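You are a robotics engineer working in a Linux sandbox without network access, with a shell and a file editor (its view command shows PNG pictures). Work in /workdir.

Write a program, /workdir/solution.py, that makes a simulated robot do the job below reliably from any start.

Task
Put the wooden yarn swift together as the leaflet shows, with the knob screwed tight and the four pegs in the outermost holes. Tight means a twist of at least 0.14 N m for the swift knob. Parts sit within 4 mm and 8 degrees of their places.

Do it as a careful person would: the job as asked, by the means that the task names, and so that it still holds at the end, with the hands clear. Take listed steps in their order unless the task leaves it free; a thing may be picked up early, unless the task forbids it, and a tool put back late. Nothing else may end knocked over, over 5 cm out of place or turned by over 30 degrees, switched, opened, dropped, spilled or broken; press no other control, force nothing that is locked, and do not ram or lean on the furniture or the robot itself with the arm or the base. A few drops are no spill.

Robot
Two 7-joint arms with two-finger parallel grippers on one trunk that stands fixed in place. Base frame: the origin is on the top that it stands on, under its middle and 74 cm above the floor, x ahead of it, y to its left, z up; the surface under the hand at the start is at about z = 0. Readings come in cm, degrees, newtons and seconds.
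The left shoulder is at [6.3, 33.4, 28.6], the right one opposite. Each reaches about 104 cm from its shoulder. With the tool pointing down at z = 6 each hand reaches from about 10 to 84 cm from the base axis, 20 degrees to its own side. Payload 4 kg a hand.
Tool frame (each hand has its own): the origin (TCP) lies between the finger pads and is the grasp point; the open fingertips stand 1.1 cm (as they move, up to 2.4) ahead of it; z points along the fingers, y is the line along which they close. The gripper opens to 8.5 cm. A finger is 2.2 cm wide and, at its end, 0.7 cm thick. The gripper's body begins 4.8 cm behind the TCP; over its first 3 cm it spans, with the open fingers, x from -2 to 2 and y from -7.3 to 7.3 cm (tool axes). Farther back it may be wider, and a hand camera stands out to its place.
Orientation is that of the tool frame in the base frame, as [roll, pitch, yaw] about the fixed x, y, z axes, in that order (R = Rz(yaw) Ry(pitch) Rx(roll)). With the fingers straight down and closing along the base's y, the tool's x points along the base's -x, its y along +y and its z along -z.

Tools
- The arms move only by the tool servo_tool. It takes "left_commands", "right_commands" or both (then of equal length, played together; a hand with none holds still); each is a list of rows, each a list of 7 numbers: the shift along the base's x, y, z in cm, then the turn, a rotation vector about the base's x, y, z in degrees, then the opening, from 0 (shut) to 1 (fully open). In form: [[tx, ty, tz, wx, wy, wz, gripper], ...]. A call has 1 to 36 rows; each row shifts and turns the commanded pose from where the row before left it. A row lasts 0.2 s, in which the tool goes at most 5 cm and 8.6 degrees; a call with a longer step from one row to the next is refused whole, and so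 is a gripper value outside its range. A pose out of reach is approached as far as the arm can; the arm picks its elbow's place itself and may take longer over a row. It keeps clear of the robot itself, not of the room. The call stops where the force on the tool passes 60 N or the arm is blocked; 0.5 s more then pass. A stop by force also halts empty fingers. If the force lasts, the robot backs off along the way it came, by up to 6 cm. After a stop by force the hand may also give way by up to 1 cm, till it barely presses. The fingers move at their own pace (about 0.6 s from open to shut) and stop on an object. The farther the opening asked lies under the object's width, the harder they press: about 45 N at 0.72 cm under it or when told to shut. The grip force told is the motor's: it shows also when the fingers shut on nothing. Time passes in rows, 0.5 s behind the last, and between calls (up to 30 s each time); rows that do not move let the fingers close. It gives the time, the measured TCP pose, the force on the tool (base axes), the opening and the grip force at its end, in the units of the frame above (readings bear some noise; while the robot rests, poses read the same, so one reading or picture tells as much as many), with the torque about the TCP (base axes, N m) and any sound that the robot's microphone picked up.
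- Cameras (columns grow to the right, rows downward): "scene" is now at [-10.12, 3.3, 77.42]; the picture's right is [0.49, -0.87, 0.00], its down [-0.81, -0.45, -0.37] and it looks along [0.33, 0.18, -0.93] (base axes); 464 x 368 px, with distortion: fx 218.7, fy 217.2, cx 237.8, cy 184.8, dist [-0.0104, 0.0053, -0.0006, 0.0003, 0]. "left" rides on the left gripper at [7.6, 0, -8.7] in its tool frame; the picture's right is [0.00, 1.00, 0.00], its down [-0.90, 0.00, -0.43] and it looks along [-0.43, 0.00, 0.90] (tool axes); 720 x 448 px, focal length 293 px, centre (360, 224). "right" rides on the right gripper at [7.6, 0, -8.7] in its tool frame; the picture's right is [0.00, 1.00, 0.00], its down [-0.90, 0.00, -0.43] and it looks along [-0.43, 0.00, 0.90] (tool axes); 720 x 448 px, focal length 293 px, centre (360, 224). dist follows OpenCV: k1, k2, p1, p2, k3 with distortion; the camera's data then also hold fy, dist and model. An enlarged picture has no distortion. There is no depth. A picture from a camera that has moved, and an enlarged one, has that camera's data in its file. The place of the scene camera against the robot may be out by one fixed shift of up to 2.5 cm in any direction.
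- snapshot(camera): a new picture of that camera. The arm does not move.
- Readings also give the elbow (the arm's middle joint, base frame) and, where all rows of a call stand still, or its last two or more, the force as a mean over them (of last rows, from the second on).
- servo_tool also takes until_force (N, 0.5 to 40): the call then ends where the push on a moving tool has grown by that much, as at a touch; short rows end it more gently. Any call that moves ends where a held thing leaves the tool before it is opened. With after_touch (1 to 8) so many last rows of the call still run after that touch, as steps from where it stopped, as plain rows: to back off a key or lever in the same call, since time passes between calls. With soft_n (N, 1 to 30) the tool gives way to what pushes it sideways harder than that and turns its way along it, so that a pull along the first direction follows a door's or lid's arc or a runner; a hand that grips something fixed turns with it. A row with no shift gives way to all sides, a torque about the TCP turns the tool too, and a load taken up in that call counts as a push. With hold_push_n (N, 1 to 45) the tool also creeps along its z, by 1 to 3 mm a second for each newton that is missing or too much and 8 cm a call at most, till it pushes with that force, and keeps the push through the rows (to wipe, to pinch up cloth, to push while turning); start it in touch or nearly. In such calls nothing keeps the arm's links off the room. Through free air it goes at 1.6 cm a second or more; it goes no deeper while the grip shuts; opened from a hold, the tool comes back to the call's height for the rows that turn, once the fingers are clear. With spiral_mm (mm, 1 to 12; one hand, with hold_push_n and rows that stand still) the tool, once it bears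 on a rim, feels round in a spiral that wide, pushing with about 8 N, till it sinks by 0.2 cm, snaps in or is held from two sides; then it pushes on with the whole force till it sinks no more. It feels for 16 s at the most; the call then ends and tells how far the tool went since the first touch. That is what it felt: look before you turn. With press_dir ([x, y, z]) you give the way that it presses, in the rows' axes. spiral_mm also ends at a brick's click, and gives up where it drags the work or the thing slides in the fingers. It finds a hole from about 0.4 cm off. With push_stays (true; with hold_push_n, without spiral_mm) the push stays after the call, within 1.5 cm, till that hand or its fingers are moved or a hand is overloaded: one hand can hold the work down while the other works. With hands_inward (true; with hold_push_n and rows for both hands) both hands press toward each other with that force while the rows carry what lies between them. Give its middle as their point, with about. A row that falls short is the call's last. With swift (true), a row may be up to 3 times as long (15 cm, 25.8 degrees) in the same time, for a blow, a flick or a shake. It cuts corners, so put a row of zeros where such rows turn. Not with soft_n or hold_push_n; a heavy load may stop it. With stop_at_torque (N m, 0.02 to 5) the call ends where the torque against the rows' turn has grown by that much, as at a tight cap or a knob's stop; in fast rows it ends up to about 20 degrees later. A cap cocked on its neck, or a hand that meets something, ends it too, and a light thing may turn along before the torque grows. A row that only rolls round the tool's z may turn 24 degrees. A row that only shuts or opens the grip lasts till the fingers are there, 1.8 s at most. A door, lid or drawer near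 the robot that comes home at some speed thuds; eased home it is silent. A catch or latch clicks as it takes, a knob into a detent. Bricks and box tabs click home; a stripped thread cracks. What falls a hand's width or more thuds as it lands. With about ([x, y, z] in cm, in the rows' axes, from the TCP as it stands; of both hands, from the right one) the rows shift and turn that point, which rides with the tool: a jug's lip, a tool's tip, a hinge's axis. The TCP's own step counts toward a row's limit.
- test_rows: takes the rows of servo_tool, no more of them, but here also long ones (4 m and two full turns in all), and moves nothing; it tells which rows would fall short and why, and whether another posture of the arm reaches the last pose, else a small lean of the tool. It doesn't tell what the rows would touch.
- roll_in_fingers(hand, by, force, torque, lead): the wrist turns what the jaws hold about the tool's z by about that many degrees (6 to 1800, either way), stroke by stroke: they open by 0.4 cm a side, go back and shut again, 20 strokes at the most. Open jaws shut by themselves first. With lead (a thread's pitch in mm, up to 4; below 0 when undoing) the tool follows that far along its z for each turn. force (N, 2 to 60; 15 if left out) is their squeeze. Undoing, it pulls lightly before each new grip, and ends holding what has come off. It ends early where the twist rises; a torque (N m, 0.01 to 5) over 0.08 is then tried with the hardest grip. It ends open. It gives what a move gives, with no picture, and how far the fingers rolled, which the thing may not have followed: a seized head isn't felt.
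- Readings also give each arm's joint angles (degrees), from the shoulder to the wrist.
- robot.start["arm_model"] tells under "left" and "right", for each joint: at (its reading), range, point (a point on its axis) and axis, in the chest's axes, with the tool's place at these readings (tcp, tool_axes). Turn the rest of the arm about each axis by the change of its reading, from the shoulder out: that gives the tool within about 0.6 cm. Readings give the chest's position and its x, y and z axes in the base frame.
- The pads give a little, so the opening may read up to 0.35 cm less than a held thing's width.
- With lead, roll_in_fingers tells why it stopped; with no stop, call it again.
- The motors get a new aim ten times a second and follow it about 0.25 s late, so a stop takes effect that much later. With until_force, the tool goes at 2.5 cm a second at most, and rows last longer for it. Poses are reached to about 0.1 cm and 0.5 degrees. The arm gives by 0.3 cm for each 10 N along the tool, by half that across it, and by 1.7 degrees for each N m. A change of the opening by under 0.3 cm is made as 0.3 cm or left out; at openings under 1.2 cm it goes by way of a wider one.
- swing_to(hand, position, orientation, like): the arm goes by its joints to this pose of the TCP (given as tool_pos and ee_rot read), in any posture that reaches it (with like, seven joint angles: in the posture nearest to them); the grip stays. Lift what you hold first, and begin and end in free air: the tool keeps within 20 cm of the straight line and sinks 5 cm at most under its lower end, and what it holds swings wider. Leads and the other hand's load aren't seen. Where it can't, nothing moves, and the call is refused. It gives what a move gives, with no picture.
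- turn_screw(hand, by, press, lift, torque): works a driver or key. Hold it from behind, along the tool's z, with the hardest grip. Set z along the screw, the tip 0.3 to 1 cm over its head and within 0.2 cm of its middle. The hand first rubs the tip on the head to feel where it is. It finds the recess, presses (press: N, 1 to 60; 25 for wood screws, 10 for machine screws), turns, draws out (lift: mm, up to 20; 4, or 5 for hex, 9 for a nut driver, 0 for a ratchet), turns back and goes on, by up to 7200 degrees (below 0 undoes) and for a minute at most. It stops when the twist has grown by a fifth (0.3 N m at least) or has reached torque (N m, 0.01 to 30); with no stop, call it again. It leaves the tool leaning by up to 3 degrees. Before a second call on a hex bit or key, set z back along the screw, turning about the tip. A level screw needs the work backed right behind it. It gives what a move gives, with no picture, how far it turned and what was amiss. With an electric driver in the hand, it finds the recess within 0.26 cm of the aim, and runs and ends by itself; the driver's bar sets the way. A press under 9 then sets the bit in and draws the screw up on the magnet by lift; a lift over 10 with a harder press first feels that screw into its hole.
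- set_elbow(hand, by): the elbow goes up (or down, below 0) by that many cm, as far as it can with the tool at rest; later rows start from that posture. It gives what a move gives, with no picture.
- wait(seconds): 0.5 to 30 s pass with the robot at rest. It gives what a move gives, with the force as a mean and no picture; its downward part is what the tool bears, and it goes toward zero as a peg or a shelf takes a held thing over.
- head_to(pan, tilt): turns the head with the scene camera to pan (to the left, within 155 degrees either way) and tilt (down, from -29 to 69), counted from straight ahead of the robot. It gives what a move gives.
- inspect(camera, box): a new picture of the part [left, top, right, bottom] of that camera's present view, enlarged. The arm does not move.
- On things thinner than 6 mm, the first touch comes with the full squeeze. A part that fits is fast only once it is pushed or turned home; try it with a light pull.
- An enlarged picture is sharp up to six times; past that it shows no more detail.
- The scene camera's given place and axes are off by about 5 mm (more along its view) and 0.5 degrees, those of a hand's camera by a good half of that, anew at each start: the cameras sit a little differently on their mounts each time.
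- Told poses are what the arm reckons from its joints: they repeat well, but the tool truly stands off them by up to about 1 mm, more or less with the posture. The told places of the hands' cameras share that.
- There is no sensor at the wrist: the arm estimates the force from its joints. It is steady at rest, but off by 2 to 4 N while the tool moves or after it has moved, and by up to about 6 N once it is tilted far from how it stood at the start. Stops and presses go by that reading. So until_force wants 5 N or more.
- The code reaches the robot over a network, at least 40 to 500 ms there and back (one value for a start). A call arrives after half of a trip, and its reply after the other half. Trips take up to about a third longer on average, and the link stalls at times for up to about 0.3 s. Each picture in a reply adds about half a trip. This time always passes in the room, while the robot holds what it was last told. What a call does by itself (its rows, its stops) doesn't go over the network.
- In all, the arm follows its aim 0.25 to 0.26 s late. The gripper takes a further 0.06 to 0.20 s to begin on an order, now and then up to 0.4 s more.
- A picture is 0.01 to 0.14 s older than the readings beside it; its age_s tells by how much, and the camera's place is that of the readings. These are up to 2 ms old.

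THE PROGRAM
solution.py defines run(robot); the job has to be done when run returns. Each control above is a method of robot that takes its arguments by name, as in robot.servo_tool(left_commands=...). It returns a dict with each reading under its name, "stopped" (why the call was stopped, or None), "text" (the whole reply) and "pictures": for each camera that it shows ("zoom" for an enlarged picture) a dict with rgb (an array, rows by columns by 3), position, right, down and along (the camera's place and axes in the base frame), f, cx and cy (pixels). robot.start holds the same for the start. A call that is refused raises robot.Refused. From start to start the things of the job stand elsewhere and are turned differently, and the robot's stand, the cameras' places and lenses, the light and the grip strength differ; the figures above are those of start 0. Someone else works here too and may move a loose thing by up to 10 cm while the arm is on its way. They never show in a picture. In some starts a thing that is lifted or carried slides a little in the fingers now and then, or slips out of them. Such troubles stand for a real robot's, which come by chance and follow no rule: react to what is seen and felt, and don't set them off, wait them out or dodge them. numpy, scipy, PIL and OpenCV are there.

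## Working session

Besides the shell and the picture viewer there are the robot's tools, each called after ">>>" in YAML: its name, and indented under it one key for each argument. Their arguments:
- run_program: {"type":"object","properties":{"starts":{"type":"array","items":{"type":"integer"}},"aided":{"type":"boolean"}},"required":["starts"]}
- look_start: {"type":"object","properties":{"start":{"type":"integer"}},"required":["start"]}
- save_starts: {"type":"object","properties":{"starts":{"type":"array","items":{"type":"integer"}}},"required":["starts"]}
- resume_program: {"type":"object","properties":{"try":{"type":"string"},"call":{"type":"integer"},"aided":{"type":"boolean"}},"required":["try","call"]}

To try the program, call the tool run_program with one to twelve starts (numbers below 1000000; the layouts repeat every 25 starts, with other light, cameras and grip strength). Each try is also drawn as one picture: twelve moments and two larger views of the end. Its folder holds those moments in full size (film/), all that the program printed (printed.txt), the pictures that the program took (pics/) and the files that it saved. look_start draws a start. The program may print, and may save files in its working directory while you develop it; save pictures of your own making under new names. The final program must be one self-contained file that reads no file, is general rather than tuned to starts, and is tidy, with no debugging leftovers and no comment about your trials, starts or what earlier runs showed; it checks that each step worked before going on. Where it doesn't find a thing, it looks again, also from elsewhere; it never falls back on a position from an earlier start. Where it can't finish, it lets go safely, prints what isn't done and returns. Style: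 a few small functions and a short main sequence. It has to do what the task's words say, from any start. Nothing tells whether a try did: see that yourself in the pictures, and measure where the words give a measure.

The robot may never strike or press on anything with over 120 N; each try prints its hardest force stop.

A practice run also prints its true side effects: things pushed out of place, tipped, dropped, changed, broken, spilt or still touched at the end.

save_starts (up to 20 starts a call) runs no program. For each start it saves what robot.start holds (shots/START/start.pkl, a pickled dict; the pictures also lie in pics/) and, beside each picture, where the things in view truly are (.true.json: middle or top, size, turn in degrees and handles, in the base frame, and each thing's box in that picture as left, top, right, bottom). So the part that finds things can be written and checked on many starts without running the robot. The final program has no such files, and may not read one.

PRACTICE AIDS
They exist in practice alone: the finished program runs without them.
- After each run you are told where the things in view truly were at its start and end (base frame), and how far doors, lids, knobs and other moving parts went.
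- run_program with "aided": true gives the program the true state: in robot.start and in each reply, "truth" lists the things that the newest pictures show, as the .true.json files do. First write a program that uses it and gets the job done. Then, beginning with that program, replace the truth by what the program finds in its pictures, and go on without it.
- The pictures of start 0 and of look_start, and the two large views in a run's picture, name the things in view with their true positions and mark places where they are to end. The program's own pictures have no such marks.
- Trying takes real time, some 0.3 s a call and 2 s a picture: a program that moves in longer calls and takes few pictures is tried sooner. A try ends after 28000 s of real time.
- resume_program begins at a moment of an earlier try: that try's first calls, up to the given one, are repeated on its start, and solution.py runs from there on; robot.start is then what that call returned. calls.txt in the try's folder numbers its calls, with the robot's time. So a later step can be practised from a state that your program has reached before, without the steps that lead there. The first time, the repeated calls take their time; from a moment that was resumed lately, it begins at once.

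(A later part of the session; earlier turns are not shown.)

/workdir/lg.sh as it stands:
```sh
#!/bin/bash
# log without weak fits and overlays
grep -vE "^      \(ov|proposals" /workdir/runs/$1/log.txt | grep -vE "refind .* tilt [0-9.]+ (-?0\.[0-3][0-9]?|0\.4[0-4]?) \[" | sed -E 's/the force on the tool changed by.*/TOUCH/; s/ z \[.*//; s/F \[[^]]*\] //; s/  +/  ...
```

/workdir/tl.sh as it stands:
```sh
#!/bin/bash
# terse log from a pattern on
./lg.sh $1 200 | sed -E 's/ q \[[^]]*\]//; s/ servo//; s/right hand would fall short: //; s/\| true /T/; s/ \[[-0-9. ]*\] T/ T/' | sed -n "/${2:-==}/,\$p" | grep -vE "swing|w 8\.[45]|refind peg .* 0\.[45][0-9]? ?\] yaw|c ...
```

>>> run_program:
  starts: [400,401,402,403,404,405,406,407,408,409,410,411]
  aided: true

```text
start 400: the program ran to its end; ended at 1053 s after 574 calls; force stops 0; side effects: none; picture: runs/046_start400/film.png
truly, at the start (base frame, cm): swift foot middle [15.5, 13.8, 3.9], turned -85.0 degrees; cross foot middle [19.3, 45.9, 1.9], turned -3.0 degrees; swift arm middle [19.7, 52.9, 1.7], turned -3.0 degrees; swift arm middle [20.1, 59.5, 1.7], turned -3.0 degrees; wooden collar middle [6.4, -12.1, 3.2], turned -91.0 degrees; nylon washer middle [7.2, -20.2, 3.2], turned -91.0 degrees; yarn peg middle [18.9, -12.4, 5.6], turned -91.0 degrees; yarn peg middle [24.4, -12.5, 5.6], turned -91.0 degrees; yarn peg middle [18.7, -20.4, 5.6], turned -91.0 degrees; yarn peg middle [24.2, -20.5, 5.6], turned -91.0 degrees; swift knob middle [12.9, -12.8, 3.0], turned -91.0 degrees; yarn swift leaflet middle [50.2, 13.5, 13.3], turned -83.0 degrees; long parts board middle [19.7, 52.5, 0.4], turned -93.0 degrees; peg rack board middle [14.8, -16.3, 1.5], turned -91.0 degrees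; yellow t-shirt middle [52.1, -42.2, -0.1], its own corners (two of the hem, then the upper outer ends) [[28.9, -25.9, 0.2], [28.9, -59.2, 0.2], [63.3, -60.4, -8.7], [63.6, -17.3, 0.3]], the middle of its top edge [72.4, -42.5, 0.2], 100% lying open
truly, at the end (base frame, cm): swift foot middle [17.9, 15.3, 3.9], turned -92.0 degrees; cross foot middle [17.9, 15.4, 1.1], turned -3.0 degrees; swift arm middle [17.9, 15.4, 5.8], turned -93.0 degrees; swift arm middle [17.9, 15.4, 5.8], turned -3.0 degrees; yarn peg middle [35.9, 14.5, 10.1], turned -107.0 degrees; yarn peg middle [18.8, 33.3, 10.1], turned 161.0 degrees; yarn peg middle [-0.1, 16.2, 10.1], turned -109.0 degrees; yarn peg middle [17.1, -2.6, 10.1], turned 40.0 degrees; swift knob middle [17.9, 15.3, 7.7], turned -59.0 degrees; long parts board middle [19.7, 52.5, 0.4], turned -93.0 degrees; peg rack board middle [14.8, -16.3, 1.5], turned -91.0 degrees; yellow t-shirt middle [52.1, -42.2, -0.1], its own corners (two of the hem, then the upper outer ends) [[28.9, -25.9, 0.2], [28.9, -59.2, 0.2], [63.3, -60.4, -8.7], [63.6, -17.3, 0.3]], the middle of its top edge [72.4, -42.5, 0.2], 100% lying open
lower arm: left hand: the lower arm slipped out
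peg: right hand: the peg slipped out
The swift is together.

start 401: the program ran to its end; ended at 948 s after 545 calls; force stops 0; side effects: none; picture: runs/046_start401/film.png
truly, at the start (base frame, cm): 
truly, at the end (base frame, cm): swift foot middle [18.0, 15.4, 3.9], turned -94.0 degrees; cross foot middle [17.9, 15.4, 1.1], turned -4.0 degrees; swift arm middle [18.0, 15.4, 5.8], turned -96.0 degrees; swift arm middle [18.0, 15.4, 5.8], turned -6.0 degrees; yarn peg middle [16.2, -2.5, 10.1], turned 45.0 degrees; yarn peg middle [0.1, 17.2, 10.1], turned -106.0 degrees; yarn peg middle [19.9, 33.3, 10.1], turned -171.0 degrees; yarn peg middle [35.9, 13.7, 10.1], turned -81.0 degrees; swift knob middle [18.0, 15.4, 7.7], turned -50.0 degrees; long parts board middle [18.3, 52.2, 0.4], turned -89.0 degrees; peg rack board middle [16.9, -15.5, 1.5], turned -82.0 degrees; yellow t-shirt middle [52.1, -42.2, -0.1], its own corners (two of the hem, then the upper outer ends) [[28.9, -25.9, 0.2], [28.9, -59.2, 0.2], [63.3, -60.4, -8.7], [63.6, -17.3, 0.3]], the middle of its top edge [72.4, -42.5, 0.2], 100% lying open
cross foot: left hand: the cross foot slipped out
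peg: right hand: the peg slipped out
The swift is together.

start 402: the program ran to its end; ended at 851 s after 408 calls; force stops 0; side effects: none; picture: runs/046_start402/film.png
truly, at the start (base frame, cm): swift foot middle [17.0, 16.9, 3.9], turned -84.0 degrees; cross foot middle [19.3, 46.3, 1.9], turned -4.0 degrees; swift arm middle [19.8, 53.3, 1.7], turned -4.0 degrees; swift arm middle [20.2, 59.9, 1.7], turned -4.0 degrees; wooden collar middle [7.6, -12.9, 3.2], turned -87.0 degrees; nylon washer middle [9.0, -20.8, 3.2], turned -87.0 degrees; yarn peg middle [20.1, -12.3, 5.6], turned -87.0 degrees; yarn peg middle [25.6, -12.1, 5.6], turned -87.0 degrees; yarn peg middle [20.5, -20.3, 5.6], turned -87.0 degrees; yarn peg middle [26.0, -20.1, 5.6], turned -87.0 degrees; swift knob middle [14.2, -13.1, 3.0], turned -87.0 degrees; yarn swift leaflet middle [51.9, 18.3, 13.3], turned -85.0 degrees; peg rack board middle [16.3, -16.5, 1.5], turned -87.0 degrees
truly, at the end (base frame, cm): swift foot middle [16.9, 15.1, 3.9], turned -102.0 degrees; cross foot middle [16.9, 15.1, 1.1], turned -13.0 degrees; swift arm middle [16.9, 15.1, 5.3], turned -103.0 degrees; swift arm middle [17.0, 15.1, 5.3], turned -14.0 degrees; nylon washer middle [16.7, -10.5, 2.4], turned -86.0 degrees; yarn peg middle [20.1, -12.3, 5.6], turned -87.0 degrees; yarn peg middle [25.6, -12.1, 5.6], turned -87.0 degrees; yarn peg middle [20.5, -20.3, 5.6], turned -87.0 degrees; yarn peg middle [26.0, -20.1, 5.6], turned -87.0 degrees; swift knob middle [16.9, 15.1, 7.7], turned -69.0 degrees; long parts board middle [19.7, 52.9, 0.4], turned -94.0 degrees; peg rack board middle [16.3, -16.5, 1.5], turned -87.0 degrees; yellow t-shirt middle [52.1,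 -42.2, -0.1], its own corners (two of the hem, then the upper outer ends) [[28.9, -25.9, 0.2], [28.9, -59.2, 0.2], [63.3, -60.4, -8.7], [63.6, -17.3, 0.3]], the middle of its top edge [72.4, -42.5, 0.2], 100% lying open
washer: right hand: the washer slipped out
washer: the fingers met something above the washer
Stopped: the knob is not in its place. Not done: knob, peg, peg, peg, peg

start 403: the program ran to its end; ended at 1236 s after 627 calls; force stops 0; side effects: none; picture: runs/046_start403/film.png
truly, at the start (base frame, cm): swift foot middle [16.0, 13.0, 3.9], turned -92.0 degrees; cross foot middle [21.2, 45.7, 1.9], turned 11.0 degrees; swift arm middle [19.9, 52.6, 1.7], turned 11.0 degrees; swift arm middle [18.7, 59.1, 1.7], turned 11.0 degrees; wooden collar middle [6.3, -13.9, 3.2], turned -86.0 degrees; nylon washer middle [7.9, -21.8, 3.2], turned -86.0 degrees; yarn peg middle [18.8, -12.9, 5.6], turned -86.0 degrees; yarn peg middle [24.3, -12.5, 5.6], turned -86.0 degrees; yarn peg middle [19.4, -20.9, 5.6], turned -86.0 degrees; yarn peg middle [24.9, -20.5, 5.6], turned -86.0 degrees; swift knob middle [12.8, -13.9, 3.0], turned -86.0 degrees; yarn swift leaflet middle [52.6, 15.0, 13.3], turned -85.0 degrees; peg rack board middle [15.1, -17.2, 1.5], turned -86.0 degrees; long parts board middle [20.0, 52.2, 0.4], turned -79.0 degrees
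truly, at the end (base frame, cm): swift foot middle [17.8, 15.5, 3.9], turned -94.0 degrees; cross foot middle [17.8, 15.5, 1.1], turned -4.0 degrees; swift arm middle [17.9, 15.6, 5.8], turned -94.0 degrees; swift arm middle [17.9, 15.6, 5.8], turned -5.0 degrees; yarn peg middle [35.8, 14.2, 10.1], turned -107.0 degrees; yarn peg middle [-0.1, 17.0, 10.1], turned -109.0 degrees; yarn peg middle [19.0, 33.5, 10.1], turned -180.0 degrees; yarn peg middle [16.7, -2.4, 10.1], turned -45.0 degrees; swift knob middle [17.8, 15.5, 7.7], turned 86.0 degrees; long parts board middle [20.0, 52.3, 0.4], turned -79.0 degrees; peg rack board middle [15.1, -17.2, 1.5], turned -86.0 degrees; yellow t-shirt middle [52.1, -42.2, -0.1], its own corners (two of the hem, then the upper outer ends) [[29.0, -25.8, 0.2], [29.0, -59.2, 0.2], [63.4, -60.4, -8.7], [63.6, -17.3, 0.3]], the middle of its top edge [72.4, -42.5, 0.2], 100% lying open
knob: right hand: the knob slipped out
knob: the knob did not lie the right way up
peg: right hand: the peg slipped out
The swift is together.

start 404: the program ran to its end; ended at 295 s after 194 calls; force stops 0; side effects: none; picture: runs/046_start404/film.png
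truly, at the start (base frame, cm): swift foot middle [15.6, 14.3, 3.9], turned -82.0 degrees; cross foot middle [18.1, 44.8, 1.9], turned 5.0 degrees; swift arm middle [17.4, 51.7, 1.7], turned 5.0 degrees; swift arm middle [16.9, 58.3, 1.7], turned 5.0 degrees; wooden collar middle [8.6, -10.6, 3.2], turned -87.0 degrees; nylon washer middle [10.0, -18.5, 3.2], turned -87.0 degrees; yarn peg middle [21.1, -9.9, 5.6], turned -87.0 degrees; yarn peg middle [26.6, -9.6, 5.6], turned -87.0 degrees; yarn peg middle [21.5, -17.9, 5.6], turned -87.0 degrees; yarn peg middle [27.0, -17.6, 5.6], turned -87.0 degrees; swift knob middle [15.1, -10.7, 3.0], turned -87.0 degrees; yarn swift leaflet middle [49.5, 15.7, 13.3], turned -95.0 degrees; peg rack board middle [17.3, -14.1, 1.5], turned -87.0 degrees
truly, at the end (base frame, cm): swift foot middle [18.0, 15.5, 3.9], turned -90.0 degrees; cross foot middle [20.1, 47.0, 1.9], turned 4.0 degrees; swift arm middle [17.4, 51.7, 1.7], turned 5.0 degrees; swift arm middle [16.9, 58.3, 1.7], turned 5.0 degrees; wooden collar middle [8.6, -10.6, 3.2], turned -87.0 degrees; nylon washer middle [10.0, -18.5, 3.2], turned -87.0 degrees; yarn peg middle [21.1, -9.9, 5.6], turned -87.0 degrees; yarn peg middle [26.6, -9.6, 5.6], turned -87.0 degrees; yarn peg middle [21.5, -17.9, 5.6], turned -87.0 degrees; yarn peg middle [27.0, -17.6, 5.6], turned -87.0 degrees; swift knob middle [15.1, -10.7, 3.0], turned -87.0 degrees; long parts board middle [17.5, 51.3, 0.4], turned -85.0 degrees; peg rack board middle [17.3, -14.1, 1.5], turned -87.0 degrees; yellow t-shirt middle [52.1, -42.2, -0.1], its own corners (two of the hem, then the upper outer ends) [[28.9, -25.9, 0.2], [28.9, -59.2, 0.2], [63.3, -60.4, -8.7], [63.6, -17.3, 0.3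]], the middle of its top edge [72.4, -42.5, 0.2], 100% lying open
cross foot: the cross foot is not where it was expected
cross foot: the fingers met something above the cross foot
cross foot: the fingers met something above the cross foot
cross foot: the fingers met something above the cross foot
Stopped: the cross foot is not in its place. Not done: cross foot, collar, washer, lower arm, upper arm, knob, peg, peg, peg, peg

start 405: the program ran to its end; ended at 1014 s after 561 calls; force stops 0; side effects: none; picture: runs/046_start405/film.png
truly, at the start (base frame, cm): swift foot middle [16.9, 14.0, 3.9], turned -73.0 degrees; cross foot middle [19.4, 46.1, 1.9], turned -3.0 degrees; swift arm middle [19.8, 53.1, 1.7], turned -3.0 degrees; swift arm middle [20.2, 59.6, 1.7], turned -3.0 degrees; wooden collar middle [5.8, -13.1, 3.2], turned -82.0 degrees; nylon washer middle [7.9, -20.8, 3.2], turned -82.0 degrees; yarn peg middle [18.1, -11.2, 5.6], turned -82.0 degrees; yarn peg middle [23.6, -10.4, 5.6], turned -82.0 degrees; yarn peg middle [19.3, -19.2, 5.6], turned -82.0 degrees; yarn peg middle [24.7, -18.4, 5.6], turned -82.0 degrees; swift knob middle [12.3, -12.6, 3.0], turned -82.0 degrees; yarn swift leaflet middle [50.1, 17.7, 13.3], turned -88.0 degrees; peg rack board middle [14.7, -15.8, 1.5], turned -82.0 degrees
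truly, at the end (base frame, cm): swift foot middle [17.9, 15.5, 3.9], turned -92.0 degrees; cross foot middle [17.9, 15.5, 1.1], turned -3.0 degrees; swift arm middle [17.9, 15.6, 5.8], turned -93.0 degrees; swift arm middle [17.9, 15.6, 5.8], turned -3.0 degrees; yarn peg middle [-0.1, 16.6, 10.1], turned -89.0 degrees; yarn peg middle [35.9, 14.6, 10.1], turned -97.0 degrees; yarn peg middle [17.0, -2.4, 10.1], turned 169.0 degrees; yarn peg middle [18.9, 33.5, 10.1], turned 174.0 degrees; swift knob middle [17.9, 15.5, 7.7], turned -48.0 degrees; long parts board middle [19.7, 52.7, 0.4], turned -93.0 degrees; peg rack board middle [14.8, -15.8, 1.5], turned -82.0 degrees; yellow t-shirt middle [52.1, -42.2, -0.1], its own corners (two of the hem, then the upper outer ends) [[28.9, -25.9, 0.2], [28.9, -59.2, 0.2], [63.3, -60.4, -8.7], [63.6, -17.3, 0.3]], the middle of its top edge [72.4, -42.5, 0.2], 100% lying open
lower arm: left hand: the lower arm slipped out
peg: right hand: the peg slipped out
The swift is together.

start 406: the program ran to its end; ended at 466 s after 242 calls; force stops 0; side effects: none; picture: runs/046_start406/film.png
truly, at the start (base frame, cm): swift foot middle [16.3, 18.5, 3.9], turned -91.0 degrees; cross foot middle [18.5, 44.5, 1.9], turned 5.0 degrees; swift arm middle [17.8, 51.5, 1.7], turned 5.0 degrees; swift arm middle [17.2, 58.1, 1.7], turned 5.0 degrees; wooden collar middle [7.9, -11.8, 3.2], turned -95.0 degrees; nylon washer middle [8.3, -19.8, 3.2], turned -95.0 degrees; yarn peg middle [20.4, -12.8, 5.6], turned -95.0 degrees; yarn peg middle [25.9, -13.3, 5.6], turned -95.0 degrees; yarn peg middle [19.7, -20.8, 5.6], turned -95.0 degrees; yarn peg middle [25.2, -21.2, 5.6], turned -95.0 degrees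; swift knob middle [14.4, -12.8, 3.0], turned -95.0 degrees; yarn swift leaflet middle [53.2, 14.4, 13.3], turned -94.0 degrees; long parts board middle [17.8, 51.1, 0.4], turned -85.0 degrees
truly, at the end (base frame, cm): swift foot middle [18.1, 15.5, 3.9], turned -90.0 degrees; cross foot middle [18.1, 15.5, 1.1], turned 0.0 degrees; swift arm middle [17.8, 51.5, 1.7], turned 5.0 degrees; swift arm middle [17.2, 58.1, 1.7], turned 5.0 degrees; wooden collar middle [14.1, 4.3, 1.7], turned -116.0 degrees; nylon washer middle [8.3, -19.8, 3.2], turned -95.0 degrees; yarn peg middle [20.4, -12.8, 5.6], turned -95.0 degrees; yarn peg middle [25.9, -13.3, 5.6], turned -95.0 degrees; yarn peg middle [19.7, -20.8, 5.6], turned -95.0 degrees; yarn peg middle [25.2, -21.2, 5.6], turned -95.0 degrees; swift knob middle [14.4, -12.8, 3.0], turned -95.0 degrees; long parts board middle [17.8, 51.1, 0.4], turned -85.0 degrees; peg rack board middle [16.1, -16.5, 1.5], turned -95.0 degrees; yellow t-shirt middle [52.1, -42.2, -0.1], its own corners (two of the hem, then the upper outer ends) [[29.0, -25.8, 0.2], [29.0, -59.2, 0.2], [63.4, -60.4, -8.7], [63.6, -17.3, 0.3]], the middle of its top edge [72.4, -42.5, 0.2], 100% lying open
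swift foot: the swift foot is not where it was expected
collar: right hand: the collar slipped out
collar: the fingers met something above the fallen collar
collar: the fingers met something above the fallen collar
collar: the fingers met something above the fallen collar
Stopped: the collar is not in its place. Not done: collar, washer, lower arm, upper arm, knob, peg, peg, peg, peg

start 407: the program ran to its end; ended at 657 s after 342 calls; force stops 0; side effects: none; picture: runs/046_start407/film.png
truly, at the start (base frame, cm): swift foot middle [16.7, 15.1, 3.9], turned -80.0 degrees; cross foot middle [19.2, 42.0, 1.9], turned -1.0 degrees; swift arm middle [19.3, 49.0, 1.7], turned -1.0 degrees; swift arm middle [19.4, 55.6, 1.7], turned -1.0 degrees; wooden collar middle [6.5, -10.2, 3.2], turned -94.0 degrees; nylon washer middle [6.9, -18.3, 3.2], turned -94.0 degrees; yarn peg middle [19.0, -11.1, 5.6], turned -94.0 degrees; yarn peg middle [24.4, -11.5, 5.6], turned -94.0 degrees; yarn peg middle [18.4, -19.1, 5.6], turned -94.0 degrees; yarn peg middle [23.9, -19.4, 5.6], turned -94.0 degrees; swift knob middle [12.9, -11.2, 3.0], turned -94.0 degrees; yarn swift leaflet middle [48.9, 13.4, 13.3], turned -106.0 degrees; yellow t-shirt middle [52.1, -42.2, -0.1], its own corners (two of the hem, then the upper outer ends) [[28.9, -25.9, 0.2], [28.9, -59.2, 0.2], [63.3, -60.4, -8.7], [63.6, -17.3, 0.3]], the middle of its top edge [72.4, -42.5, 0.2], 100% lying open
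truly, at the end (base frame, cm): swift foot middle [17.9, 15.3, 3.9], turned -90.0 degrees; cross foot middle [17.9, 15.3, 1.1], turned 0.0 degrees; swift arm middle [22.7, 34.1, 2.3], turned -42.0 degrees; swift arm middle [19.4, 55.6, 1.7], turned -1.0 degrees; wooden collar middle [17.9, 15.3, 3.3], turned -139.0 degrees; nylon washer middle [17.8, 15.2, 4.7], turned -139.0 degrees; yarn peg middle [19.0, -11.1, 5.6], turned -94.0 degrees; yarn peg middle [24.4, -11.5, 5.6], turned -94.0 degrees; yarn peg middle [18.4, -19.1, 5.6], turned -94.0 degrees; yarn peg middle [23.9, -19.4, 5.6], turned -94.0 degrees; swift knob middle [12.9, -11.2, 3.0], turned -94.0 degrees; long parts board middle [19.3, 48.6, 0.4], turned -91.0 degrees; peg rack board middle [14.7, -14.8, 1.5], turned -94.0 degrees; yellow t-shirt middle [52.1, -42.2, -0.1], its own corners (two of the hem, then the upper outer ends) [[28.9, -25.9, 0.2], [28.9, -59.2, 0.2], [63.3, -60.4, -8.7], [63.6, -17.3, 0.3]], the middle of its top edge [72.4, -42.5, 0.2], 100% lying open
lower arm: left hand: the lower arm slipped out
lower arm: no lower arm is seen where it can be gripped
lower arm: no lower arm is seen where it can be gripped
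lower arm: no lower arm is seen where it can be gripped
Stopped: the lower arm is not in its place. Not done: lower arm, upper arm, knob, peg, peg, peg, peg

start 408: the program ran to its end; ended at 306 s after 194 calls; force stops 0; side effects: none; picture: runs/046_start408/film.png
truly, at the start (base frame, cm): swift foot middle [16.4, 13.1, 3.9], turned -94.0 degrees; cross foot middle [19.9, 46.3, 1.9], turned 1.0 degrees; swift arm middle [19.7, 53.3, 1.7], turned 1.0 degrees; swift arm middle [19.6, 59.9, 1.7], turned 1.0 degrees; wooden collar middle [6.1, -14.5, 3.2], turned -80.0 degrees; nylon washer middle [8.5, -22.3, 3.2], turned -80.0 degrees; yarn peg middle [18.4, -12.4, 5.6], turned -80.0 degrees; yarn peg middle [23.8, -11.5, 5.6], turned -80.0 degrees; yarn peg middle [19.8, -20.3, 5.6], turned -80.0 degrees; yarn peg middle [25.2, -19.3, 5.6], turned -80.0 degrees; swift knob middle [12.6, -13.9, 3.0], turned -80.0 degrees; yarn swift leaflet middle [51.4, 18.9, 13.3], turned -81.0 degrees; peg rack board middle [15.2, -17.0, 1.5], turned -80.0 degrees; yellow t-shirt middle [52.1, -42.2, -0.1], its own corners (two of the hem, then the upper outer ends) [[29.0, -25.8, 0.2], [29.0, -59.2, 0.2], [63.4, -60.4, -8.7], [63.6, -17.3, 0.3]], the middle of its top edge [72.4, -42.5, 0.2], 100% lying open
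truly, at the end (base frame, cm): swift foot middle [18.0, 15.5, 3.9], turned -90.0 degrees; cross foot middle [21.9, 48.6, 1.9], turned 1.0 degrees; swift arm middle [19.7, 53.3, 1.7], turned 1.0 degrees; swift arm middle [19.6, 59.9, 1.7], turned 1.0 degrees; wooden collar middle [6.1, -14.5, 3.2], turned -80.0 degrees; nylon washer middle [8.5, -22.3, 3.2], turned -80.0 degrees; yarn peg middle [18.4, -12.4, 5.6], turned -80.0 degrees; yarn peg middle [23.8, -11.5, 5.6], turned -80.0 degrees; yarn peg middle [19.8, -20.3, 5.6], turned -80.0 degrees; yarn peg middle [25.2, -19.3, 5.6], turned -80.0 degrees; swift knob middle [12.6, -13.9, 3.0], turned -80.0 degrees; long parts board middle [19.7, 52.9, 0.4], turned -89.0 degrees; peg rack board middle [15.2, -17.0, 1.5], turned -80.0 degrees; yellow t-shirt middle [52.1, -42.2, -0.1], its own corners (two of the hem, then the upper outer ends) [[29.0, -25.8, 0.2], [29.0, -59.2, 0.2], [63.4, -60.4, -8.7], [63.6, -17.3, 0.3]], the middle of its top edge [72.4, -42.5, 0.2], 100% lying open
cross foot: the cross foot is not where it was expected
cross foot: the fingers met something above the cross foot
cross foot: the fingers met something above the cross foot
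cross foot: the fingers met something above the cross foot
Stopped: the cross foot is not in its place. Not done: cross foot, collar, washer, lower arm, upper arm, knob, peg, peg, peg, peg

start 409: the program ran to its end; ended at 1202 s after 657 calls; force stops 0; side effects: none; picture: runs/046_start409/film.png
truly, at the start (base frame, cm): swift foot middle [15.9, 17.9, 3.9], turned -93.0 degrees; cross foot middle [19.6, 43.4, 1.9], turned 2.0 degrees; swift arm middle [19.3, 50.4, 1.7], turned 2.0 degrees; swift arm middle [19.1, 57.0, 1.7], turned 2.0 degrees; wooden collar middle [9.0, -9.6, 3.2], turned -95.0 degrees; nylon washer middle [9.3, -17.7, 3.2], turned -95.0 degrees; yarn peg middle [21.5, -10.7, 5.6], turned -95.0 degrees; yarn peg middle [26.9, -11.2, 5.6], turned -95.0 degrees; yarn peg middle [20.8, -18.7, 5.6], turned -95.0 degrees; yarn peg middle [26.2, -19.1, 5.6], turned -95.0 degrees; swift knob middle [15.4, -10.7, 3.0], turned -95.0 degrees; yarn swift leaflet middle [53.6, 13.4, 13.3], turned -79.0 degrees; peg rack board middle [17.1, -14.3, 1.5], turned -95.0 degrees; long parts board middle [19.4, 50.0, 0.4], turned -88.0 degrees
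truly, at the end (base frame, cm): swift foot middle [18.2, 15.4, 3.9], turned -91.0 degrees; cross foot middle [18.1, 15.4, 1.1], turned -1.0 degrees; swift arm middle [18.1, 15.5, 5.8], turned -90.0 degrees; swift arm middle [18.2, 15.5, 5.8], turned 0.0 degrees; yarn peg middle [18.3, -2.5, 10.1], turned -16.0 degrees; yarn peg middle [18.0, 33.5, 10.1], turned 174.0 degrees; yarn peg middle [0.2, 15.5, 10.1], turned -82.0 degrees; yarn peg middle [36.2, 15.4, 10.1], turned -110.0 degrees; swift knob middle [18.2, 15.4, 7.7], turned -92.0 degrees; long parts board middle [19.4, 50.0, 0.4], turned -88.0 degrees; peg rack board middle [17.0, -14.4, 1.5], turned -95.0 degrees; yellow t-shirt middle [52.1, -42.2, -0.1], its own corners (two of the hem, then the upper outer ends) [[28.9, -25.9, 0.2], [28.9, -59.2, 0.2], [63.3, -60.4, -8.7], [63.6, -17.3, 0.3]], the middle of its top edge [72.4, -42.5, 0.2], 100% lying open
collar: right hand: the collar slipped out
collar: right hand: the collar slipped out
knob: the knob is not where it was expected
peg: right hand: the peg slipped out
The swift is together.

start 410: the program ran to its end; ended at 996 s after 551 calls; force stops 0; side effects: none; picture: runs/046_start410/film.png
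truly, at the start (base frame, cm): swift foot middle [15.4, 16.2, 3.9], turned -86.0 degrees; cross foot middle [18.7, 43.9, 1.9], turned 1.0 degrees; swift arm middle [18.7, 50.9, 1.7], turned 1.0 degrees; swift arm middle [18.6, 57.5, 1.7], turned 1.0 degrees; wooden collar middle [7.5, -10.9, 3.2], turned -91.0 degrees; nylon washer middle [8.3, -18.9, 3.2], turned -91.0 degrees; yarn peg middle [20.0, -11.1, 5.6], turned -91.0 degrees; yarn peg middle [25.5, -11.2, 5.6], turned -91.0 degrees; yarn peg middle [19.8, -19.1, 5.6], turned -91.0 degrees; yarn peg middle [25.3, -19.2, 5.6], turned -91.0 degrees; swift knob middle [14.0, -11.5, 3.0], turned -91.0 degrees; yarn swift leaflet middle [48.6, 16.8, 13.3], turned -85.0 degrees; peg rack board middle [15.9, -15.1, 1.5], turned -91.0 degrees
truly, at the end (base frame, cm): swift foot middle [17.9, 15.8, 3.9], turned -92.0 degrees; cross foot middle [17.9, 15.8, 1.1], turned -3.0 degrees; swift arm middle [17.9, 15.8, 5.8], turned -93.0 degrees; swift arm middle [17.9, 15.8, 5.8], turned -4.0 degrees; yarn peg middle [18.7, 33.8, 10.1], turned -169.0 degrees; yarn peg middle [35.8, 14.6, 10.1], turned -109.0 degrees; yarn peg middle [-0.1, 17.0, 10.1], turned -138.0 degrees; yarn peg middle [16.9, -2.2, 10.1], turned 88.0 degrees; swift knob middle [17.9, 15.8, 7.7], turned -70.0 degrees; long parts board middle [18.7, 50.5, 0.4], turned -89.0 degrees; peg rack board middle [15.8, -14.9, 1.5], turned -90.0 degrees; yellow t-shirt middle [52.1, -42.2, -0.1], its own corners (two of the hem, then the upper outer ends) [[28.9, -25.9, 0.2], [28.9, -59.2, 0.2], [63.3, -60.4, -8.7], [63.6, -17.3, 0.3]], the middle of its top edge [72.4, -42.5, 0.2], 100% lying open
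knob: right hand: the knob slipped out
peg: right hand: the peg slipped out
The swift is together.

start 411: the program ran to its end; ended at 1649 s after 739 calls; force stops 0; side effects: none; picture: runs/046_start411/film.png
truly, at the start (base frame, cm): swift foot middle [16.5, 17.3, 3.9], turned -88.0 degrees; cross foot middle [18.6, 45.0, 1.9], turned -1.0 degrees; swift arm middle [18.8, 52.0, 1.7], turned -1.0 degrees; swift arm middle [18.9, 58.6, 1.7], turned -1.0 degrees; wooden collar middle [7.8, -12.2, 3.2], turned -85.0 degrees; nylon washer middle [9.5, -20.1, 3.2], turned -85.0 degrees; yarn peg middle [20.3, -11.1, 5.6], turned -85.0 degrees; yarn peg middle [25.8, -10.6, 5.6], turned -85.0 degrees; yarn peg middle [21.0, -19.0, 5.6], turned -85.0 degrees; yarn peg middle [26.5, -18.5, 5.6], turned -85.0 degrees; swift knob middle [14.4, -12.1, 3.0], turned -85.0 degrees; yarn swift leaflet middle [52.1, 16.3, 13.3], turned -80.0 degrees; peg rack board middle [16.7, -15.4, 1.5], turned -85.0 degrees; long parts board middle [18.8, 51.6, 0.4], turned -91.0 degrees
truly, at the end (base frame, cm): swift foot middle [18.0, 15.6, 3.9], turned -88.0 degrees; cross foot middle [17.9, 15.6, 1.1], turned 2.0 degrees; swift arm middle [17.9, 15.6, 5.8], turned -87.0 degrees; swift arm middle [17.9, 15.6, 5.8], turned 3.0 degrees; yarn peg middle [17.0, 33.6, 10.1], turned -161.0 degrees; yarn peg middle [35.9, 16.5, 10.1], turned -102.0 degrees; yarn peg middle [23.0, -1.1, 0.8], turned -13.0 degrees; yarn peg middle [0.0, 14.6, 10.1], turned -102.0 degrees; swift knob middle [18.0, 15.6, 7.7], turned -48.0 degrees; long parts board middle [18.8, 51.6, 0.4], turned -91.0 degrees; peg rack board middle [16.6, -15.4, 1.5], turned -85.0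 degrees; yellow t-shirt middle [52.1, -42.2, -0.1], its own corners (two of the hem, then the upper outer ends) [[28.9, -25.9, 0.2], [28.9, -59.2, 0.2], [63.3, -60.4, -8.7], [63.6, -17.3, 0.3]], the middle of its top edge [72.4, -42.5, 0.2], 100% lying open
collar: right hand: the collar slipped out
upper arm: left hand: the upper arm slipped out
peg: right hand: the peg slipped out
peg: no peg is seen where it can be gripped
peg: no peg is seen where it can be gripped
peg: no peg is seen where it can be gripped
peg: no peg is seen where it can be gripped
Stopped: the peg is not in its place. Not done: peg
```

```bash
cd /workdir; ./tl.sh 046_start404 "== cross foot" 150 | head -40;  ./tl.sh 046_start402 "== washer" 150 | head -48 | tail -34
```

```text
== cross foot
 refind cross foot [18.07 44.78 0.8 ] yaw 5.1 tilt 0.0 0.83 T[18.1, 44.8, 1.9] yaw 5.0 tilt 180
 refind cross foot [18.18 44.72 0. ] yaw 4.8 tilt 0.0 0.55 T[18.1, 44.8, 1.9] yaw 5.0 tilt 180
 grip cross foot heading 5 lean 22 fitting_grips 0.5
 . l 95.4 [22.87 45.15 8.15] w 6.24 
 refind cross foot [18.88 46.92 0.82] yaw 4.2 tilt 0.0 0.69 T[20.1, 47.0, 1.9] yaw 4.0 tilt 180
TROUBLE the cross foot is not where it was expected
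 . l 99.5 [22.91 45.16 8.18] w 8.04 
 . l 100.7 [24.46 45.27 12.18] w 8.04 
 . l 102.6 [28. 56.06 21.98] w 8.04 
NOT SEATED
 refind swift foot [17.87 15.6 0.08] yaw -89.8 tilt 0.2 0.81 T[18.0, 15.5, 3.9] yaw -90.0 tilt 0
== cross foot
 refind cross foot [20.12 47.03 0.81] yaw 4.4 tilt 0.0 0.78 T[20.1, 47.0, 1.9] yaw 4.0 tilt 180
 refind cross foot [19.93 46.89 0. ] yaw 4.1 tilt 0.0 0.52 T[20.1, 47.0, 1.9] yaw 4.0 tilt 180
 refind cross foot [20.12 46.97 0.89] yaw 4.2 tilt 1.9 0.81 T[20.1, 47.0, 1.9] yaw 4.0 tilt 180
 grip cross foot heading 4 lean 22 fitting_grips 0.5
 . l 147.2 [24.99 47.39 8.16] w 6.24 
 refind cross foot [20.16 47.07 0.81] yaw 4.1 tilt 0.0 0.94 T[20.1, 47.0, 1.9] yaw 4.0 tilt 180
 . l 148.5 [25.06 47.45 7.65] w 6.24 
 . l 151.1 [25.1 47.48 4.7 ] w 6.24 stopped in row 10 (left hand): TOUCH
TROUBLE the fingers met something above the cross foot
 . l 154.3 [25.03 47.44 4.7 ] w 8.04 
 . l 155.6 [26.59 47.51 8.65] w 8.04 
 . l 157.5 [27.99 56.06 22.03] w 8.04 
NOT SEATED
 refind swift foot [17.9 15.61 0.06] yaw -89.9 tilt 0.2 0.8 T[18.0, 15.5, 3.9] yaw -90.0 tilt 0
== cross foot
 refind cross foot [20.13 47.01 0.8 ] yaw 4.1 tilt 0.0 0.77 T[20.1, 47.0, 1.9] yaw 4.0 tilt 180
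 refind cross foot [19.82 46.77 0. ] yaw 4.3 tilt 0.0 0.49 T[20.1, 47.0, 1.9] yaw 4.0 tilt 180
 refind cross foot [20.05 47.06 1.17] yaw 4.0 tilt 1.5 0.79 T[20.1, 47.0, 1.9] yaw 4.0 tilt 180
 grip cross foot heading 4 lean 22 fitting_grips 0.5
 . l 202.3 [25.06 47.29 8.16] w 6.24 
 refind cross foot [20.17 47.06 0.81] yaw 4.2 tilt 0.0 0.94 T[20.1, 47.0, 1.9] yaw 4.0 tilt 180
 . l 203.8 [25.07 47.42 7.63] w 6.24 
 . l 206.5 [25.05 47.46 4.68] w 6.24 stopped in row 10 (left hand): TOUCH
TROUBLE the fingers met something above the cross foot
 . l 209.9 [25.07 47.46 4.63] w 8.04 
 . l 211.1 [26.64 47.5 8.68] w 8.04 
 . l 213.0 [28. 55.99 21.96] w 8.04 
 refind cross foot [17.96 15.38 0.08] yaw 0.5 tilt 0.3 0.72 T[18.0, 15.4, 3.9] yaw -90.0 tilt 0
== washer
 refind washer [ 16.35 -10.52 2.9 ] yaw 0.0 tilt 0.0 0.69 T[16.5, -10.5, 3.2] yaw -84.0 tilt 25
 refind washer [ 16.24 -10.55 2.1 ] yaw -0.0 tilt 0.0 0.59 T[16.5, -10.5, 3.2] yaw -84.0 tilt 25
 refind washer [ 16.26 -10.55 2.2 ] yaw 0.0 tilt 0.0 0.6 T[16.5, -10.5, 3.2] yaw -84.0 tilt 25
 refind washer [ 16.36 -10.51 2.9 ] yaw -0.0 tilt 3.1 0.71 T[16.5, -10.5, 3.2] yaw -84.0 tilt 25
 grip washer heading -240 lean 37 fitting_grips 0.5
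 . r 258.3 [15.92 -9.8 9.56] w 6.23 
 refind washer [ 16.43 -10.48 2.9 ] yaw 120.0 tilt 0.0 0.72 T[16.5, -10.5, 3.2] yaw -84.0 tilt 25
 . r 259.5 [16.01 -9.75 9.02] w 6.23 
 . r 262.3 [15.98 -9.76 5.82] w 6.23 stopped in row 11 (right hand): TOUCH
TROUBLE the fingers met something above the washer
 . r 263.4 [15.99 -9.76 5.8 ] w 8.03 
 . r 264.6 [14.77 -7.67 9.79] w 8.03 
 unreachable [ 27. -26. 22.] row 3, 4, 5 (row 3: joint 4 at its end (1 is at the shoulder); short by 5.7 cm and 66.0 degrees; another posture of the a
 . r 266.8 [14.79 -7.68 34.06] w 8.03 
 . r 283.0 [ 26.91 -26. 22.01] w 8.03 
 refind washer [17.67 15.77 3.96] yaw -89.5 tilt 0.0 0.45 T[16.6, -10.5, 2.4] yaw -87.0 tilt 0
 proud -0.44 tilt 0.0
== lower arm
 refind lower arm [19.74 53.24 0.8 ] yaw -4.1 tilt 0.0 0.9 T[19.8, 53.3, 1.7] yaw -4.0 tilt 0
 refind lower arm [19.98 53.39 0. ] yaw -4.1 tilt 0.0 0.45 T[19.8, 53.3, 1.7] yaw -4.0 tilt 0
 refind lower arm [20.22 59.83 0.81] yaw -4.1 tilt 0.0 0.84 T[20.2, 59.9, 1.7] yaw -4.0 tilt 180
 refind lower arm [20.58 60.06 0.01] yaw -4.4 tilt 0.0 0.47 T[20.2, 59.9, 1.7] yaw -4.0 tilt 180
 grip lower arm heading -4 lean 22 fitting_grips 0.5
 . l 312.1 [24.41 52.87 8.13] w 5.26 
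 refind lower arm [19.75 53.21 0.82] yaw -4.2 tilt 0.0 0.88 T[19.8, 53.3, 1.7] yaw -4.0 tilt 0
 . l 313.7 [24.42 52.86 7.71] w 5.26 
 . l 316.6 [24.4 52.82 3.62] w 5.26 
 . l 318.3 [24.4 52.85 3.63] w 3.38 
 . l 324.7 [21.28 11.11 14.81] w 3.38 
 . l 325.6 [21.27 11.22 12.6 ] w 3.38 
 refind lower arm [21.23 15.78 9.85] yaw -89.6 tilt 0.1 0.93 T[21.3, 15.9, 10.7] yaw -89.0 tilt 0
 refind stud [17.95 15.37 -0. ] yaw -89.5 tilt 0.0 0.88 [ 0.28 -0.4 -0. ] 
```

View /workdir/runs/046_start404/film.png

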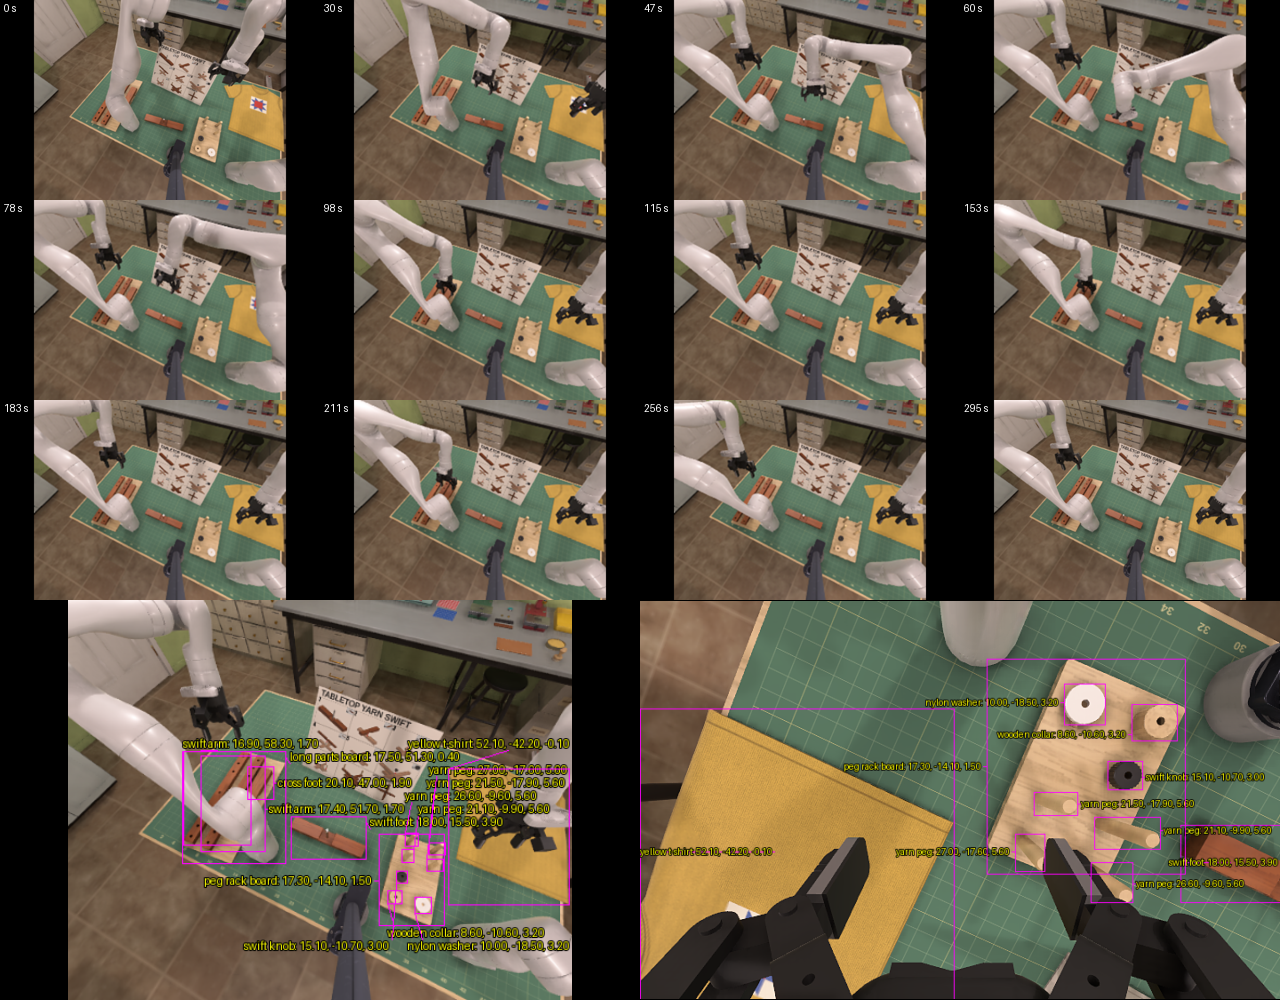

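```bash
cd /workdir; ls; wc -l src/*; cat build.sh; cat src/a_base.py src/a_dev.py
```

```text
__pycache__
build.sh
cut.sh
dev.py
dig.sh
e.py
ed.py
exp.py
kin.py
lg.sh
lib0.py
mem.py
mkres.py
mont.py
pics
reg.py
reg2.py
res.sh
resume.py
runs
shots
sm.sh
solution.py
src
src_old1
src_old2
src_old3
src_old4
src_old5
start0
stress.py
t1.py
t10.py
t2.py
t3.py
t4.py
t5.py
t6.py
t7.py
t8.py
t9.py
tl.sh
   84 src/a_base.py
   28 src/a_dev.py
  118 src/b_view.py
  341 src/c_shapes.py
  190 src/d_hand.py
   55 src/e_plan.py
  543 src/f_job.py
 1359 total
#!/bin/bash
cd /workdir
if [ "$1" = final ]; then cat src/*.py | grep -v '# DEV$' | cat -s | python3 -c "
import sys,re
s=sys.stdin.read()
s=re.sub(r'\n\n(?=(def |class |@dataclass|# -----))','\n\n\n',s)
print(s.rstrip())" > solution.py
else cat src/*.py $1 > solution.py; fi
python3 -m py_compile solution.py
"""Puts the tabletop yarn swift together.  Lengths are in cm, angles in degrees, all in the base frame."""
import re
from contextlib import contextmanager, suppress
from dataclasses import dataclass
from functools import lru_cache

import cv2
import numpy as np
from scipy.ndimage import grey_erosion
from scipy.optimize import least_squares
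from scipy.spatial.transform import Rotation

UP = np.array([0., 0., 1.])


class Trouble(Exception):
    """A step did not go as it should."""


def toward(heading):
    return np.array([np.cos(np.radians(heading)), np.sin(np.radians(heading)), 0.])


def bearing(vector):
    return np.degrees(np.arctan2(vector[1], vector[0]))


def wrap(angle, period=360):
    return (angle + period / 2) % period - period / 2


def at_height(point, z):
    return np.array([point[0], point[1], z], float)


def turn(rotvec):
    return Rotation.from_rotvec(rotvec, degrees=True).as_matrix()


def attitude(heading, lean):
    """The tool pointing down, its wrist leaning toward the heading and its camera on the far side."""
    return turn([0, 0, heading]) @ turn([0, lean, 0]) @ np.diag([-1., 1., -1.])


@dataclass
class Pose:
    at: np.ndarray
    axes: np.ndarray

    def place(self, points):
        return self.at + np.asarray(points, float) @ self.axes.T

    def local(self, points):
        return (np.asarray(points, float) - self.at) @ self.axes

    def __matmul__(self, other):
        return Pose(self.place(other.at), self.axes @ other.axes)

    def inverse(self):
        return Pose(self.local(np.zeros(3)), self.axes.T)

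    def shifted(self, by):
        return Pose(self.at + by, self.axes)

    def turned(self, rotvec):
        """Turned about its own axes."""
        return Pose(self.at, self.axes @ turn(rotvec))

    @property
    def yaw(self):
        return bearing(self.axes[:, 0])

    @property
    def tilt(self):
        return np.degrees(np.arccos(np.clip(self.axes[2, 2], -1, 1)))


def spin_between(start, end):
    return Rotation.from_matrix(end.axes @ start.axes.T).as_rotvec(degrees=True)


def level(at, yaw=0.):
    return Pose(np.array(at, float), turn([0, 0, yaw]))


LOG = open('log.txt', 'w') if 'NOLOG' not in globals() else None  # DEV
np.set_printoptions(precision=2, suppress=True, linewidth=220)  # DEV
TRUTH = []  # DEV
def note(*a): LOG and print(*a, file=LOG, flush=True)  # DEV
def trail(h, tag=''): note('      .', h.side[0], tag[:5], h.reply['clock'], h.reading('tool_pos'), 'q', np.rint(h.reading('joint angles')), 'F', h.reading('wrist_force'), 'w', h.reading('width'), h.reply['stopped'] or '', *[(k, v) for k, v in h.reply.items() if 'out of' in k or 'sound' in k or 'hear' in k])  # DEV
def watch(r): TRUTH[:] = r.get('truth') or []; return r  # DEV
def true(name, pose): ts = [t for t in TRUTH if name.split()[-1] in t['name']]; return '' if not ts else '| true %s yaw %s tilt %s z %s' % tuple(min(ts, key=lambda t: np.linalg.norm(pose.at[:2] - t['centre'][:2]))[k] for k in ('centre', 'yaw', 'tilt', 'foot_top_z'))  # DEV
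def tell(tag, part, pose, *a): note(tag, part.name, pose.at, 'yaw %.1f tilt %.1f' % (pose.yaw, pose.tilt), *[np.round(v, 2) for v in a], true(part.name, pose))  # DEV
SHOTS = []  # DEV
def overlay(part, views, guess, slack, pose):  # DEV
    if LOG is None: return  # DEV
    import pickle  # DEV
    n = len(SHOTS); SHOTS.append(0); ims = []  # DEV
    for view in views:  # DEV
        im = np.ascontiguousarray(view.picture['rgb'][..., ::-1]); ims.append(im)  # DEV
        for p in view.pixel(pose.place(part.edges(pose.local(view.eye))[:, :3])):  # DEV
            if abs(p).max() < 3000: cv2.circle(im, tuple(np.int32(np.rint(p * 16)).tolist()), 10, (255, 255, 0), -1, cv2.LINE_AA, 4)  # DEV
    cv2.imwrite('ov%03d.jpg' % n, np.vstack([cv2.resize(im, (720, 448)) for im in ims])); note('      (ov%03d)' % n)  # DEV
    pickle.dump((part.name, [({**v.picture, 'rgb': cv2.imencode('.jpg', v.picture['rgb'], [1, 97])[1]}, v.mount, v.cast) for v in views], guess.at, guess.axes, slack, pose.at, pose.axes, list(TRUTH)), open('ov%03d.pkl' % n, 'wb'))  # DEV
DROPS = {}  # part name -> rows of carrying after which the fingers open  # DEV
def drop_hook(hand, rows):  # DEV
    if hand.load is None or hand.load.name not in DROPS: return rows  # DEV
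    n = DROPS[hand.load.name].pop(0)  # DEV
    if n >= len(rows): DROPS[hand.load.name].insert(0, n - len(rows)); return rows  # DEV
    if not DROPS[hand.load.name]: del DROPS[hand.load.name]  # DEV
    note('   DROPPING', hand.load.name); g = min(1, (hand.reading('width') + 1.) / 8.5)  # DEV
    return rows[:n] + [r[:6] + [float(g)] for r in (rows[n:n + 2] + [[0.] * 7] * 3)] + [[0.] * 7] * 5  # DEV
```

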